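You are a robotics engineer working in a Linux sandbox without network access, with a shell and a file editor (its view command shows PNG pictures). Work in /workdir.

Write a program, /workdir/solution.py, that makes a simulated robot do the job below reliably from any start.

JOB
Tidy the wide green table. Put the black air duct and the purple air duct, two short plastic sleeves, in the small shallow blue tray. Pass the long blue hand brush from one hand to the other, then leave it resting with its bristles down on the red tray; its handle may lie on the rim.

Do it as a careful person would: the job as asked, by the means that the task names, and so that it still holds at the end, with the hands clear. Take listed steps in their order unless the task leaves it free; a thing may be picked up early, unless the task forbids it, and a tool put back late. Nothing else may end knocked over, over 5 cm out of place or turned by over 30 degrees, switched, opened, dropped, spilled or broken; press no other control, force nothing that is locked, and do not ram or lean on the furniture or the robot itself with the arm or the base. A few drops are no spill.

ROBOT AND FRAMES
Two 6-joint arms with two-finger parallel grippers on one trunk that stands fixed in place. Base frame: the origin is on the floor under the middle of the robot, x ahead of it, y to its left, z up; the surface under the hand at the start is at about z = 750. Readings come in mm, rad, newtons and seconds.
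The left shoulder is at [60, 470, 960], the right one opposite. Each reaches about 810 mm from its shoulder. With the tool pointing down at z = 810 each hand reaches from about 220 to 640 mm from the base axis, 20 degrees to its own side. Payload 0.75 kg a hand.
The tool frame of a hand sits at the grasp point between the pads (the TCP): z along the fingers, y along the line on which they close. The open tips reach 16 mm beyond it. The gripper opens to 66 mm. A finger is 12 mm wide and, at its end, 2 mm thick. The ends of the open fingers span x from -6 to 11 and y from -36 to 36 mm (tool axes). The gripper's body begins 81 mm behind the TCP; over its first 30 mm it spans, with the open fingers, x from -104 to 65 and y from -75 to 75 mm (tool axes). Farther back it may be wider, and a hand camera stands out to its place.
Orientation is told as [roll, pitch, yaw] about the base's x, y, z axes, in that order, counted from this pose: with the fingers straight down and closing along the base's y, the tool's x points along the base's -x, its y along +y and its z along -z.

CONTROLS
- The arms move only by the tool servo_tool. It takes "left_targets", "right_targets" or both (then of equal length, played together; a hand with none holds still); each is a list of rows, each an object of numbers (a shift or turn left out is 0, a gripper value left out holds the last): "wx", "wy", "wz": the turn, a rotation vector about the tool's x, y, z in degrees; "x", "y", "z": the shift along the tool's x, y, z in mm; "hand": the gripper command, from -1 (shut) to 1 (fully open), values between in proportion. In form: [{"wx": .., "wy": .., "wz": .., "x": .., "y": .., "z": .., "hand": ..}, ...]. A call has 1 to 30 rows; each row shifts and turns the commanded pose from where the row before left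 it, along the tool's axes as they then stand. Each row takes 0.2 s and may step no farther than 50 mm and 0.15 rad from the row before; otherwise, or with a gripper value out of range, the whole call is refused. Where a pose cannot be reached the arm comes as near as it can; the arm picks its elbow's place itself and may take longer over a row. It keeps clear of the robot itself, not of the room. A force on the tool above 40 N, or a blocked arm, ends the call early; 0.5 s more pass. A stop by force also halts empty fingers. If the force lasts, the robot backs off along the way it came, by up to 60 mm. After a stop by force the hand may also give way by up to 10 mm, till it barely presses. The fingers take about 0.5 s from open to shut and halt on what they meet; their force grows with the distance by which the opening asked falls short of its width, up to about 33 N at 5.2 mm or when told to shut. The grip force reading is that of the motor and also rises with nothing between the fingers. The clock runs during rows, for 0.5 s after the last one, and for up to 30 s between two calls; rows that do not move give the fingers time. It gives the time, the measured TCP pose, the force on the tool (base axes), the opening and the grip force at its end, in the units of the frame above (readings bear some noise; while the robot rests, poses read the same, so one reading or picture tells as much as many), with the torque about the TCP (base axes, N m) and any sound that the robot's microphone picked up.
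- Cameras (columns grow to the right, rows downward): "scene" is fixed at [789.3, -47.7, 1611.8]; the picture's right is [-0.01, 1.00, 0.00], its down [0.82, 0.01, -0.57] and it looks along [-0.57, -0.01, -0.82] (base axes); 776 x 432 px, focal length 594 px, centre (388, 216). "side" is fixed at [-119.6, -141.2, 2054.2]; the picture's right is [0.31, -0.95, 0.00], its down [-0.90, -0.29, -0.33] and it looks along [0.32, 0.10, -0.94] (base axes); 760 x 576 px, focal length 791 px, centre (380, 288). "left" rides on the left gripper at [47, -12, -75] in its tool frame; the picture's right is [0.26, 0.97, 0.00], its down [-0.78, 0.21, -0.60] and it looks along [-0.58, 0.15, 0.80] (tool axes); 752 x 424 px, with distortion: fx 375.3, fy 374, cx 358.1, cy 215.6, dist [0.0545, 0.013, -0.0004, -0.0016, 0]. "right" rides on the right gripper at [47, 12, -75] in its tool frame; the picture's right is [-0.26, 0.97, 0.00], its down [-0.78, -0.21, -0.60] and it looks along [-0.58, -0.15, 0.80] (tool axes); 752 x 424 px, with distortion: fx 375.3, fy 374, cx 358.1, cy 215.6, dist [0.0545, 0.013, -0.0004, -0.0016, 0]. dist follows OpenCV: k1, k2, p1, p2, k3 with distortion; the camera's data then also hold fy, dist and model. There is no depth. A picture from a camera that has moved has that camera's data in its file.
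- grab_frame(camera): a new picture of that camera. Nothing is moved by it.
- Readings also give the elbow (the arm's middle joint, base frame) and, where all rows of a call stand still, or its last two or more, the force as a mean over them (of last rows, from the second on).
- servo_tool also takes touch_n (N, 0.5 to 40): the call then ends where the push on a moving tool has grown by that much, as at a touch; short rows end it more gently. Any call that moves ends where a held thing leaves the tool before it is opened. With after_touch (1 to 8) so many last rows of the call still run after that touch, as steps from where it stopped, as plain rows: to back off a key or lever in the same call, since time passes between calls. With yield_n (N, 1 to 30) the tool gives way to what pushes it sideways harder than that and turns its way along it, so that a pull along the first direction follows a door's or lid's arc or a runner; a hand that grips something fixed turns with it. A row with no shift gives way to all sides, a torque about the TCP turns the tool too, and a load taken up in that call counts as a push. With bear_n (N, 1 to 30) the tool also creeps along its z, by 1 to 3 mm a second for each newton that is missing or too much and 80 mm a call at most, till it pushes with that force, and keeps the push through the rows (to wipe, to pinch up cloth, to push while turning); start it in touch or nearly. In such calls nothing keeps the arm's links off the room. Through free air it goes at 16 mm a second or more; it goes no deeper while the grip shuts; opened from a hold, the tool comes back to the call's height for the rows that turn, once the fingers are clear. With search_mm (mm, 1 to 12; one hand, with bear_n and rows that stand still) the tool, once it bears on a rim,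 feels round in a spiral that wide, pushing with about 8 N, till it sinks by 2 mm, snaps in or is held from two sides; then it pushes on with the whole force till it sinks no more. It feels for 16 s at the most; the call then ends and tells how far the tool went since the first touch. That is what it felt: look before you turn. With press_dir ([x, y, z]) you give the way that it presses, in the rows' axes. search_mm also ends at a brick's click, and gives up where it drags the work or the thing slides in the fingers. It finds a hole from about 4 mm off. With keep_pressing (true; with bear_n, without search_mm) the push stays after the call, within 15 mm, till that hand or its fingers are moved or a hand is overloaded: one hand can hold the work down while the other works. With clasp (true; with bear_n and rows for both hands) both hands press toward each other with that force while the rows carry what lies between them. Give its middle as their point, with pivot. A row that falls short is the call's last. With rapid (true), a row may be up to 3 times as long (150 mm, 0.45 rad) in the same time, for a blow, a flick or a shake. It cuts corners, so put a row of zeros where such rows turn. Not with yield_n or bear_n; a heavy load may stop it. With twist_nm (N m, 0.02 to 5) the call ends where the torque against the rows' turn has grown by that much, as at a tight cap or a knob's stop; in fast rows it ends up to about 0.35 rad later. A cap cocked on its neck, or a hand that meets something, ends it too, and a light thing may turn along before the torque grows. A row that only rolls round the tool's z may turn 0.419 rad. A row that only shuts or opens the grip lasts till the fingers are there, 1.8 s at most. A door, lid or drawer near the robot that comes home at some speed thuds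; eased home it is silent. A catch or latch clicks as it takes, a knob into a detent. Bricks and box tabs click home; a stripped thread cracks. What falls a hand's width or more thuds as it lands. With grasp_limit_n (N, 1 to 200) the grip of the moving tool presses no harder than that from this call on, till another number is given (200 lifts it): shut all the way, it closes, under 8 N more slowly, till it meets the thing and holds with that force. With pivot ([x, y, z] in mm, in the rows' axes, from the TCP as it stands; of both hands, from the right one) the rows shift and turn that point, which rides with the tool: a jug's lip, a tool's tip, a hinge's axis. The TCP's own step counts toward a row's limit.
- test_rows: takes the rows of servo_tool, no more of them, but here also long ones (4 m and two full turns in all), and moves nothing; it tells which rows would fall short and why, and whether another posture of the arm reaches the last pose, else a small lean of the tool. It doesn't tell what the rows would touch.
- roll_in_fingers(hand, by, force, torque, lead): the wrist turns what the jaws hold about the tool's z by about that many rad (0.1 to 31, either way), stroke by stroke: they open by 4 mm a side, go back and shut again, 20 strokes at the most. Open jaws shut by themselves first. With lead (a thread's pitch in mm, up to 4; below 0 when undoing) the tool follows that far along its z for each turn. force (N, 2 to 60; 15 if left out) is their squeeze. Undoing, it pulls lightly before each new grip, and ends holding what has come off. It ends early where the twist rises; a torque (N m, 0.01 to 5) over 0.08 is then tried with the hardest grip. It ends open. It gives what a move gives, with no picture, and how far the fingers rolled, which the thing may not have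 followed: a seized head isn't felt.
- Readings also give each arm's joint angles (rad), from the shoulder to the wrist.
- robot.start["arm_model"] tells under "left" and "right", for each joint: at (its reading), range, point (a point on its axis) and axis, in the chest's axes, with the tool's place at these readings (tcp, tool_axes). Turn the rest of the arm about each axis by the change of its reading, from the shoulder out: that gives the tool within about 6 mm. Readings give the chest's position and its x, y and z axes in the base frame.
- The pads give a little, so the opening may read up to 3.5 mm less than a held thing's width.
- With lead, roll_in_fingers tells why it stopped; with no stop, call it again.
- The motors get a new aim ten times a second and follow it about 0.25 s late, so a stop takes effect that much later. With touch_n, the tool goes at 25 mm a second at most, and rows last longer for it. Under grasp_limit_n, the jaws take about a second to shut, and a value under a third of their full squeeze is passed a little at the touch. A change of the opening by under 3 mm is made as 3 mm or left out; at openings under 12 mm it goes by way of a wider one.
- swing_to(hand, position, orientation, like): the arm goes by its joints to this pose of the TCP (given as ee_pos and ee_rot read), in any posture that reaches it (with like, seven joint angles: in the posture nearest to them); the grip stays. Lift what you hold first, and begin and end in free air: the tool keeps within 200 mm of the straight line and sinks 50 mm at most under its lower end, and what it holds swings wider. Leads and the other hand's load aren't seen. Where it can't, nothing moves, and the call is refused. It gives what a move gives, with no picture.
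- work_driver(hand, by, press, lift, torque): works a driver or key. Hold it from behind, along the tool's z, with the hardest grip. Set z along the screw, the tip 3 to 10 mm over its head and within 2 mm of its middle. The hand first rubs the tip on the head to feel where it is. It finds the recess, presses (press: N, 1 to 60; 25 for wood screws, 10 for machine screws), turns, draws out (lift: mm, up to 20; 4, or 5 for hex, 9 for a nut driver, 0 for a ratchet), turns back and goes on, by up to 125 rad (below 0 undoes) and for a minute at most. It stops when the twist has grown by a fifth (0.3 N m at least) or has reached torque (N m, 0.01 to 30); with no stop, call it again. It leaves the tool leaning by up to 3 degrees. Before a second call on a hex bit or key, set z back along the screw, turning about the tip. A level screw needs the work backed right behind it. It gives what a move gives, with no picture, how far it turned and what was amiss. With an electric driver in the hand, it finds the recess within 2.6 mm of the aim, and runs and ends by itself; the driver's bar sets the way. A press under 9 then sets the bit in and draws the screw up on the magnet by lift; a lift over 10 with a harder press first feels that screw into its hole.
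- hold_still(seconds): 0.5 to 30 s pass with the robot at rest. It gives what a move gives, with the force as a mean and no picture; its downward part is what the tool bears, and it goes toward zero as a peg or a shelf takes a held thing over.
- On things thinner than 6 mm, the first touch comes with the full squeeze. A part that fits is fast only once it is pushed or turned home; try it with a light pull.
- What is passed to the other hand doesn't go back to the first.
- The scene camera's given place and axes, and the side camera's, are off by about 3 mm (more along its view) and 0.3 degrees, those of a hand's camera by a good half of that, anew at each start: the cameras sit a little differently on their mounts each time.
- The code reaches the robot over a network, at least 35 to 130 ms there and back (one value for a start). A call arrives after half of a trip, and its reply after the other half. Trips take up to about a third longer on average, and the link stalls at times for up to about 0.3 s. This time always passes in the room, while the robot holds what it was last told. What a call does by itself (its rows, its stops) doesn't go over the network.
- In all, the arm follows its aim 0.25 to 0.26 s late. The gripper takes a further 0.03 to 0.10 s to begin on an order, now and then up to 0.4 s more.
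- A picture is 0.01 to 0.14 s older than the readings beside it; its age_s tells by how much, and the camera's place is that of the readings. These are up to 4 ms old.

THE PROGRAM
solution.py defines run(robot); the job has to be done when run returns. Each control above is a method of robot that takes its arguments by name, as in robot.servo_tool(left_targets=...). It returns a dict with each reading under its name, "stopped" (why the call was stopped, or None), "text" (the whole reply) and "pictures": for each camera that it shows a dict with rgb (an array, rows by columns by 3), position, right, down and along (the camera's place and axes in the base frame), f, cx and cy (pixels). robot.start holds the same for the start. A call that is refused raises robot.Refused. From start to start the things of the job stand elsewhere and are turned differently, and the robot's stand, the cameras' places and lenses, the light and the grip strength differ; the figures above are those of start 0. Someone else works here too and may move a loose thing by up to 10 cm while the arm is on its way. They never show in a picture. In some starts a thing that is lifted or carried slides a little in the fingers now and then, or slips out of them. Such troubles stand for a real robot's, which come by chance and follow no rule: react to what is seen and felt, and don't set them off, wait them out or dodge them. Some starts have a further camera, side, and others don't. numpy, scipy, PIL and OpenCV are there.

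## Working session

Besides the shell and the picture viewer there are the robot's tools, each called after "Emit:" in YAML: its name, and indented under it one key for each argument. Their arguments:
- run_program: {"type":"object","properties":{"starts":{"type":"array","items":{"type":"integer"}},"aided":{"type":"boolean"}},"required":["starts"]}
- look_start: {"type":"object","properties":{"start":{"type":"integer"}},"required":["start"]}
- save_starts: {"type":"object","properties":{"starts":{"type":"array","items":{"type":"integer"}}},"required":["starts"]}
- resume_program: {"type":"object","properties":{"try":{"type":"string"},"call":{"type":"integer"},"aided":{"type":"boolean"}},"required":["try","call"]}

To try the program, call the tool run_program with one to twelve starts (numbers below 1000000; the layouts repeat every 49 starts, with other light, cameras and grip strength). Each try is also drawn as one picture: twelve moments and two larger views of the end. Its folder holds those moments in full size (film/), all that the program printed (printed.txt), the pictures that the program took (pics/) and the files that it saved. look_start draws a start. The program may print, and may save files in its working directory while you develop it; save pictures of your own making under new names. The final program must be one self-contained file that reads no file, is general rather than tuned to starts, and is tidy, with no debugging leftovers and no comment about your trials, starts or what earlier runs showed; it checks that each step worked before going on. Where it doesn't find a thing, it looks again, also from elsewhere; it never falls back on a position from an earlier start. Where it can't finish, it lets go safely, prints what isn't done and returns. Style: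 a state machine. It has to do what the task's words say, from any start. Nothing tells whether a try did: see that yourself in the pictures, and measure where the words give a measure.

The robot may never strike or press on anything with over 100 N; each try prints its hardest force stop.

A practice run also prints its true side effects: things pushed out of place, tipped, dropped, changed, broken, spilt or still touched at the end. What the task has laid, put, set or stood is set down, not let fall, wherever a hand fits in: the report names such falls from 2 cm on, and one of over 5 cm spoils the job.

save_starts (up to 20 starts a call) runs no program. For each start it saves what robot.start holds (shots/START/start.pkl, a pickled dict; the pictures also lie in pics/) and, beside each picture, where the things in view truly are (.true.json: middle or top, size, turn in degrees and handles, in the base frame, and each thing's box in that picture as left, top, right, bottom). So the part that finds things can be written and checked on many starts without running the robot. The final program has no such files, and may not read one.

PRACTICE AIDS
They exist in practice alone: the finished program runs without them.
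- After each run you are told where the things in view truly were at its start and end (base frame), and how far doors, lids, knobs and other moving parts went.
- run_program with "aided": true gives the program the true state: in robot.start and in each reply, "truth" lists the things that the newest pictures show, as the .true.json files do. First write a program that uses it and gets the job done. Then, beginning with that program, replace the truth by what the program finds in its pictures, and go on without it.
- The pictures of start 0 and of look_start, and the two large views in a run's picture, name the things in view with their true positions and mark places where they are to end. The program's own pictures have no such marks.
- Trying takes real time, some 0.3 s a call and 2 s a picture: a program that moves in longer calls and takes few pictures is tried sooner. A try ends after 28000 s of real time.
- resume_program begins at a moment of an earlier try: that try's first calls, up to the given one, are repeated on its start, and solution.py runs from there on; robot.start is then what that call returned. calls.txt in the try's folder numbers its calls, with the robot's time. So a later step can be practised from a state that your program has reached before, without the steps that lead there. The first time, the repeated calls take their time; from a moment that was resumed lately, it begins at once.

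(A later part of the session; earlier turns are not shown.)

View /tmp/a.png

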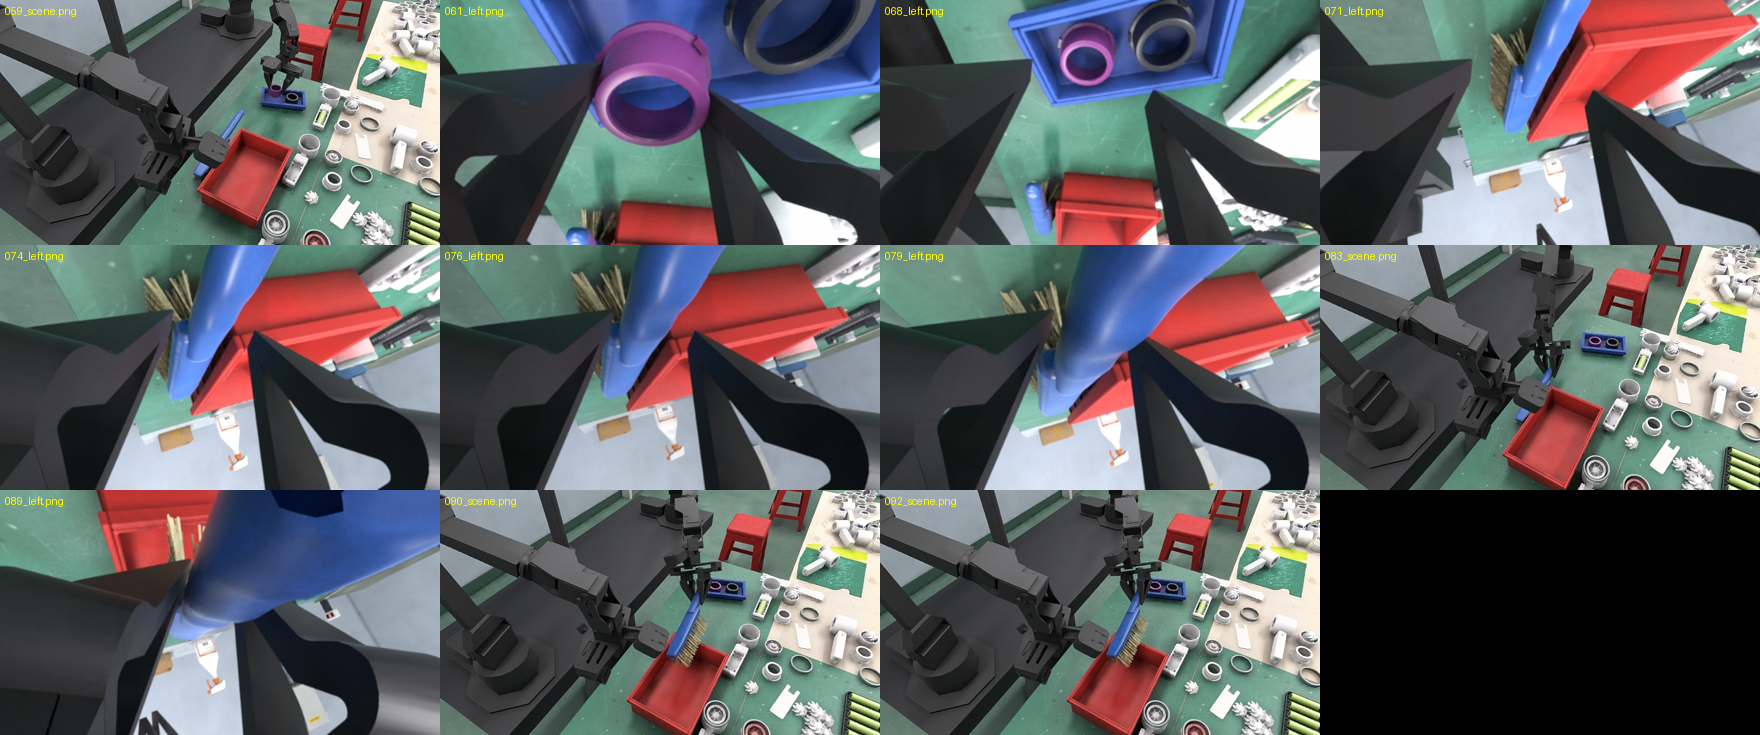

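View /tmp/b.png

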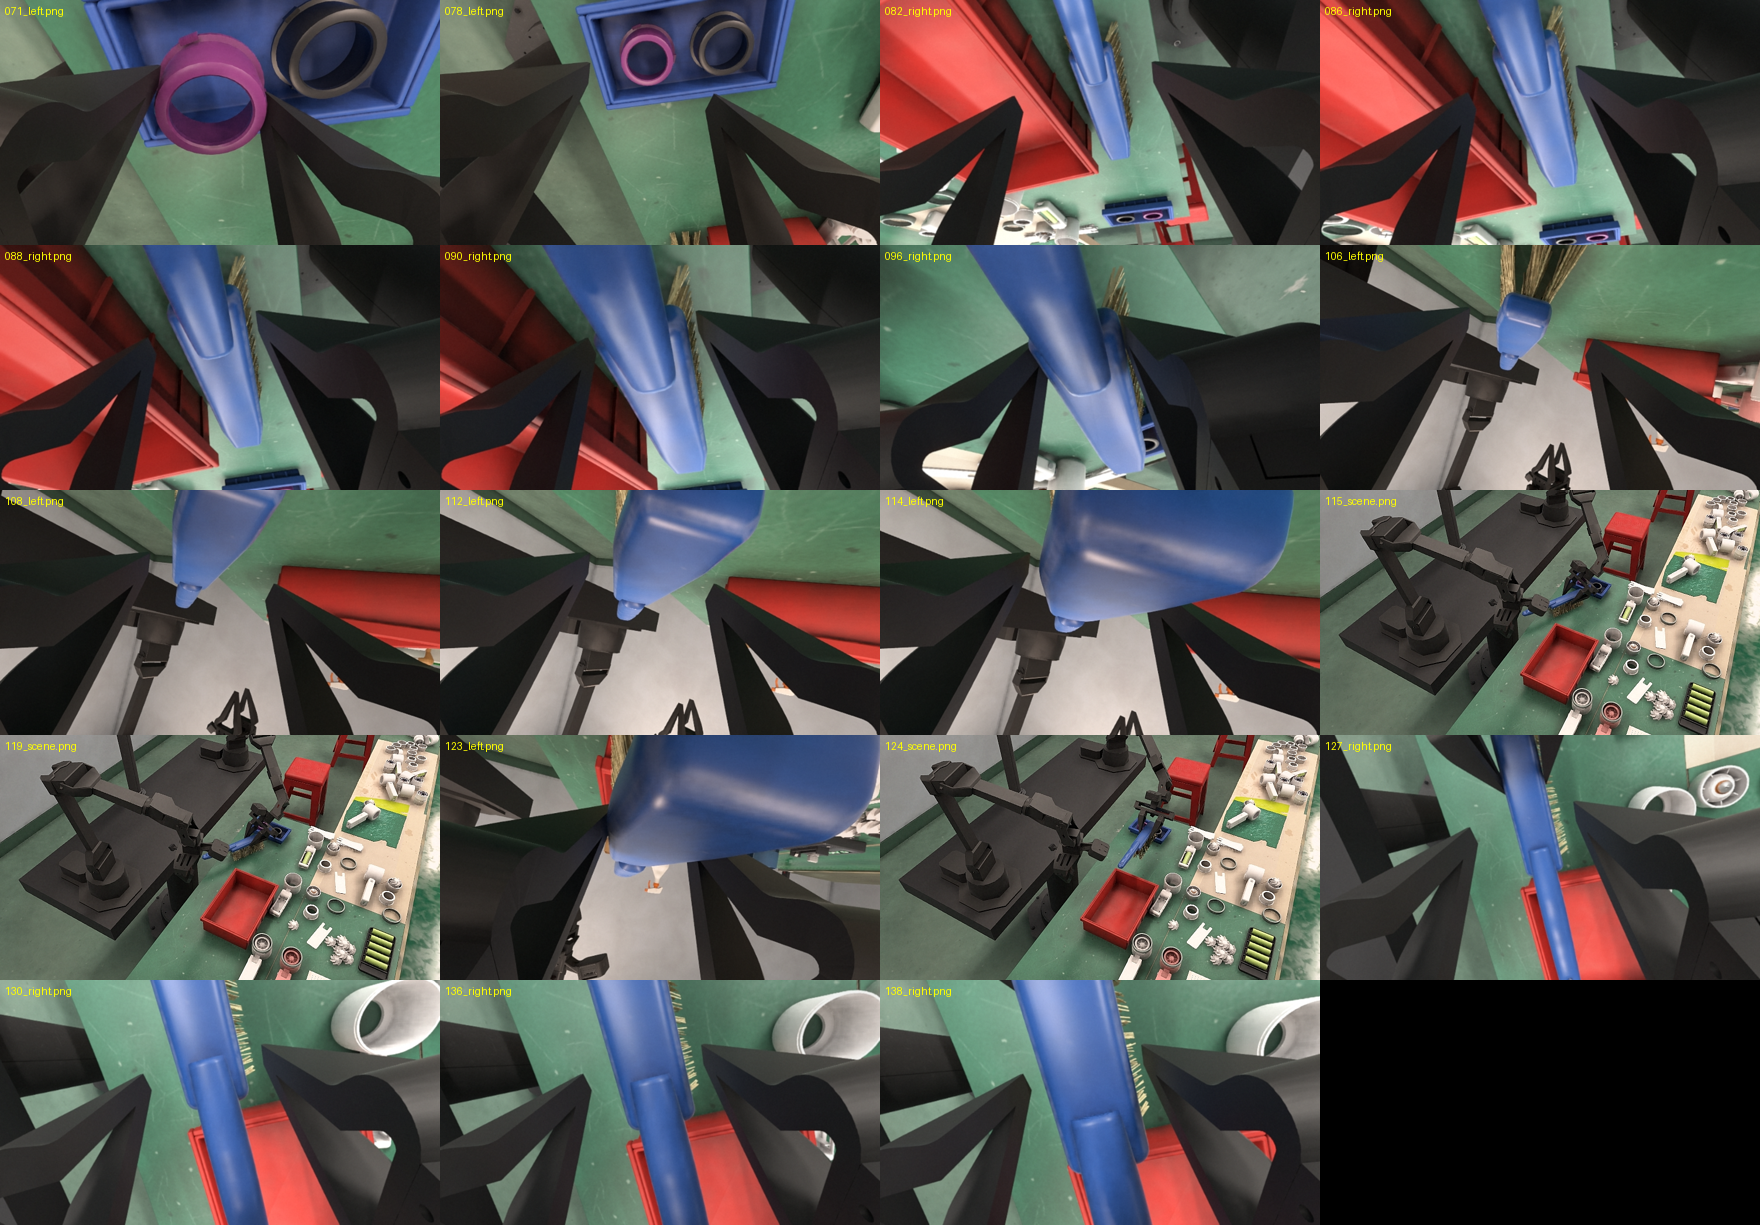

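```bash
cd /workdir && for r in runs/03[5-9]_* runs/04[0-9]_* runs/05[0-9]_* runs/06[1-4]_*; do [ -f $r/log.txt ] && l=$(head -1 $r/printed.txt) && echo "$l" | grep -q "shif" && echo "L$(( ${r##*start} % 49 )) ${r#runs/} $(echo $l | grep -o '\(shif\|pull\|pres\|lay\)([a-z]' | tr '\n' ' ')"; done; cat dev/t_plan.py | head -40; sed -n '/^def plan_taking/,/^def plan_brush_refetch/p' src/50_plans.py
```

```text
L38 046_start3566 shif(r pres(l lay(r 
exec(open('/workdir/dev/head.py').read())
exec(open('/workdir/src/50_plans.py').read())
from data import *
World.debug=World.debug_seek=lambda *a:None
class R: pass
def desc(g): 
    if g is None: return 'None'
    z=g.pose[:3,2]; fl='F' if g.pose[0,0]*(1 if g.end=='front' else -1)>0 else 'N'
    return f"{g.pose[0,3]:.0f}{g.end[0]}{np.degrees(np.arcsin(abs(z[0]))):.0f}{fl}"+(f"r{np.degrees(np.arctan2(z[1],-z[2])):.0f}" if abs(z[1])>.01 else '')
def world_of(s):
    t=truth_of(s); r=R(); r.start=start_of(s); w=World(r)
    for n,k in (('red tray','red'),('blue tray','blue'),('brush','brush')): w.things[n].pose=standing(*t[k]['centre'][:2],np.radians(t[k]['yaw'])+np.pi)
    for n,a in zip(('black duct','purple duct'),(-33,33)): w.things[n].pose=w.things['blue tray'].pose@standing(a,0,0,4)
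    return w
if __name__=='__main__':
  for s in eval(sys.argv[1]):
    w=world_of(s); line=f'{s}: '; t0=time.time(); b=w.things['brush']
    for giver in w.arms.values():
        c,g=plan_brush_fetch(w,giver,b,MOST_COST); line+=f"{giver.side[0]} {c:.1f}"
        if g:
            tk=w.other(giver); _,g2=plan_taking(w,giver,g.held,laying_costs(w,tk)); _,T=plan_rest(w,tk,g2.pose,g2.width); fc,o=fetch_opening(w,b,g)
            line+=f" {desc(g)} c{fc:.0f} sp{giver.link.spare(b.pose@g.pose):.0f}>{desc(g2)} sp{tk.link.spare(T@g2.pose):.0f} y{np.degrees(yaw_of(T)):.0f}"
        line+=' | '
    print(line,f'{time.time()-t0:.0f}s',flush=True)
def plan_taking(world, giver, held, laying, limit=MOST_COST):
    """The cost and the grip for the hand that takes the brush from the giver's tool at this pose on it."""
    def further(grip):
        cost = laying(grip)
        cost += hands_apart(held, grip.pose) if cost < limit else 0
        return cost + (plan_meeting(world, {giver: held, world.other(giver): grip.pose})[0] if cost < limit else 0)

    return cheapest([(g.cost, g) for g in TAKING_GRIPS if (g.end == "rear") == (g.pose[0, 3] > held[0, 3])],
                    further, limit)


def plan_brush_fetch(world, giver, brush, limit):
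    """The cost and the grip with which this hand picks the brush up for the other to take over and lay down."""
    laying = laying_costs(world, world.other(giver))
    least = {end: cheapest([(g.cost, g) for g in TAKING_GRIPS if g.end != end], laying, limit)[0]
             for end in ("front", "rear")}
    return plan_fetch(world, giver, brush, brush.pose, BRUSH_GRIPS, lambda grip: least[grip.end],
                      lambda grip: plan_taking(world, giver, grip.held, laying, limit)[0], limit)


def plan_brush_refetch(world, arm, brush, limit):
```

```bash
cd /workdir && cmp solution.py /tmp/solution_final_v5.py && echo same && wc -l solution.py && python3 -m py_compile solution.py && grep -nE "open\(|pickle|truth|np\.load|imread|imwrite|\.save\(" solution.py; awk 'length>120' solution.py | wc -l; grep -nE "^(import|from) " solution.py; ls runs | tail -14; for d in runs/065*; do echo "== $d"; tail -n 2 $d/printed.txt; done
```

```text
same
2150 solution.py
942:    def ease_open(self, by):
1806:        arm.ease_open(2 * side)
0
2:from one hand to the other and laid, bristles down, in the red tray.
7:import math
8:import re
9:from contextlib import suppress
10:from functools import cache
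11:from itertools import product
13:import cv2
14:import numpy as np
15:from scipy import fft
16:from scipy.linalg import block_diag
17:from scipy.spatial import ConvexHull
18:from scipy.spatial.transform import Rotation
064_start5676
064_start5680
065_start5684
065_start5686
065_start5690
065_start5692
065_start5696
065_start5700
065_start5703
065_start5706
065_start5708
065_start5714
065_start5722
065_start5730
== runs/065_start5684
The job is done.
== runs/065_start5686
The job is done.
== runs/065_start5690
The job is done.
== runs/065_start5692
The job is done.
== runs/065_start5696
The job is done.
== runs/065_start5700
The job is done.
== runs/065_start5703
The job is done.
== runs/065_start5706
The job is done.
== runs/065_start5708
The job is done.
== runs/065_start5714
The job is done.
== runs/065_start5722
The job is done.
== runs/065_start5730
The job is done.
```

```bash
cd /workdir && cat runs/065_start5722/printed.txt; grep -n -iE "trial|start [0-9]|earlier run|debug|TODO" solution.py
```

```text
The job is done.
551:    trials = np.random.default_rng(0).normal(size=(1200, len(guess.spread)))
552:    trials[0] = 0
554:        steps = trials @ guess.spread * scale
558:        scores = match_scores(view, guess, inverse(view.pose) @ poses) - 0.3 * scale ** 2 * (trials ** 2).sum(1)
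661:            trials = best[:, None] @ pivot @ moves @ inverse(pivot)
662:            merit = scores(trials.reshape(-1, 4, 4)).reshape(steps.shape[:2])
663:            best = trials[np.arange(len(best)), merit.argmax(axis=1)]
```

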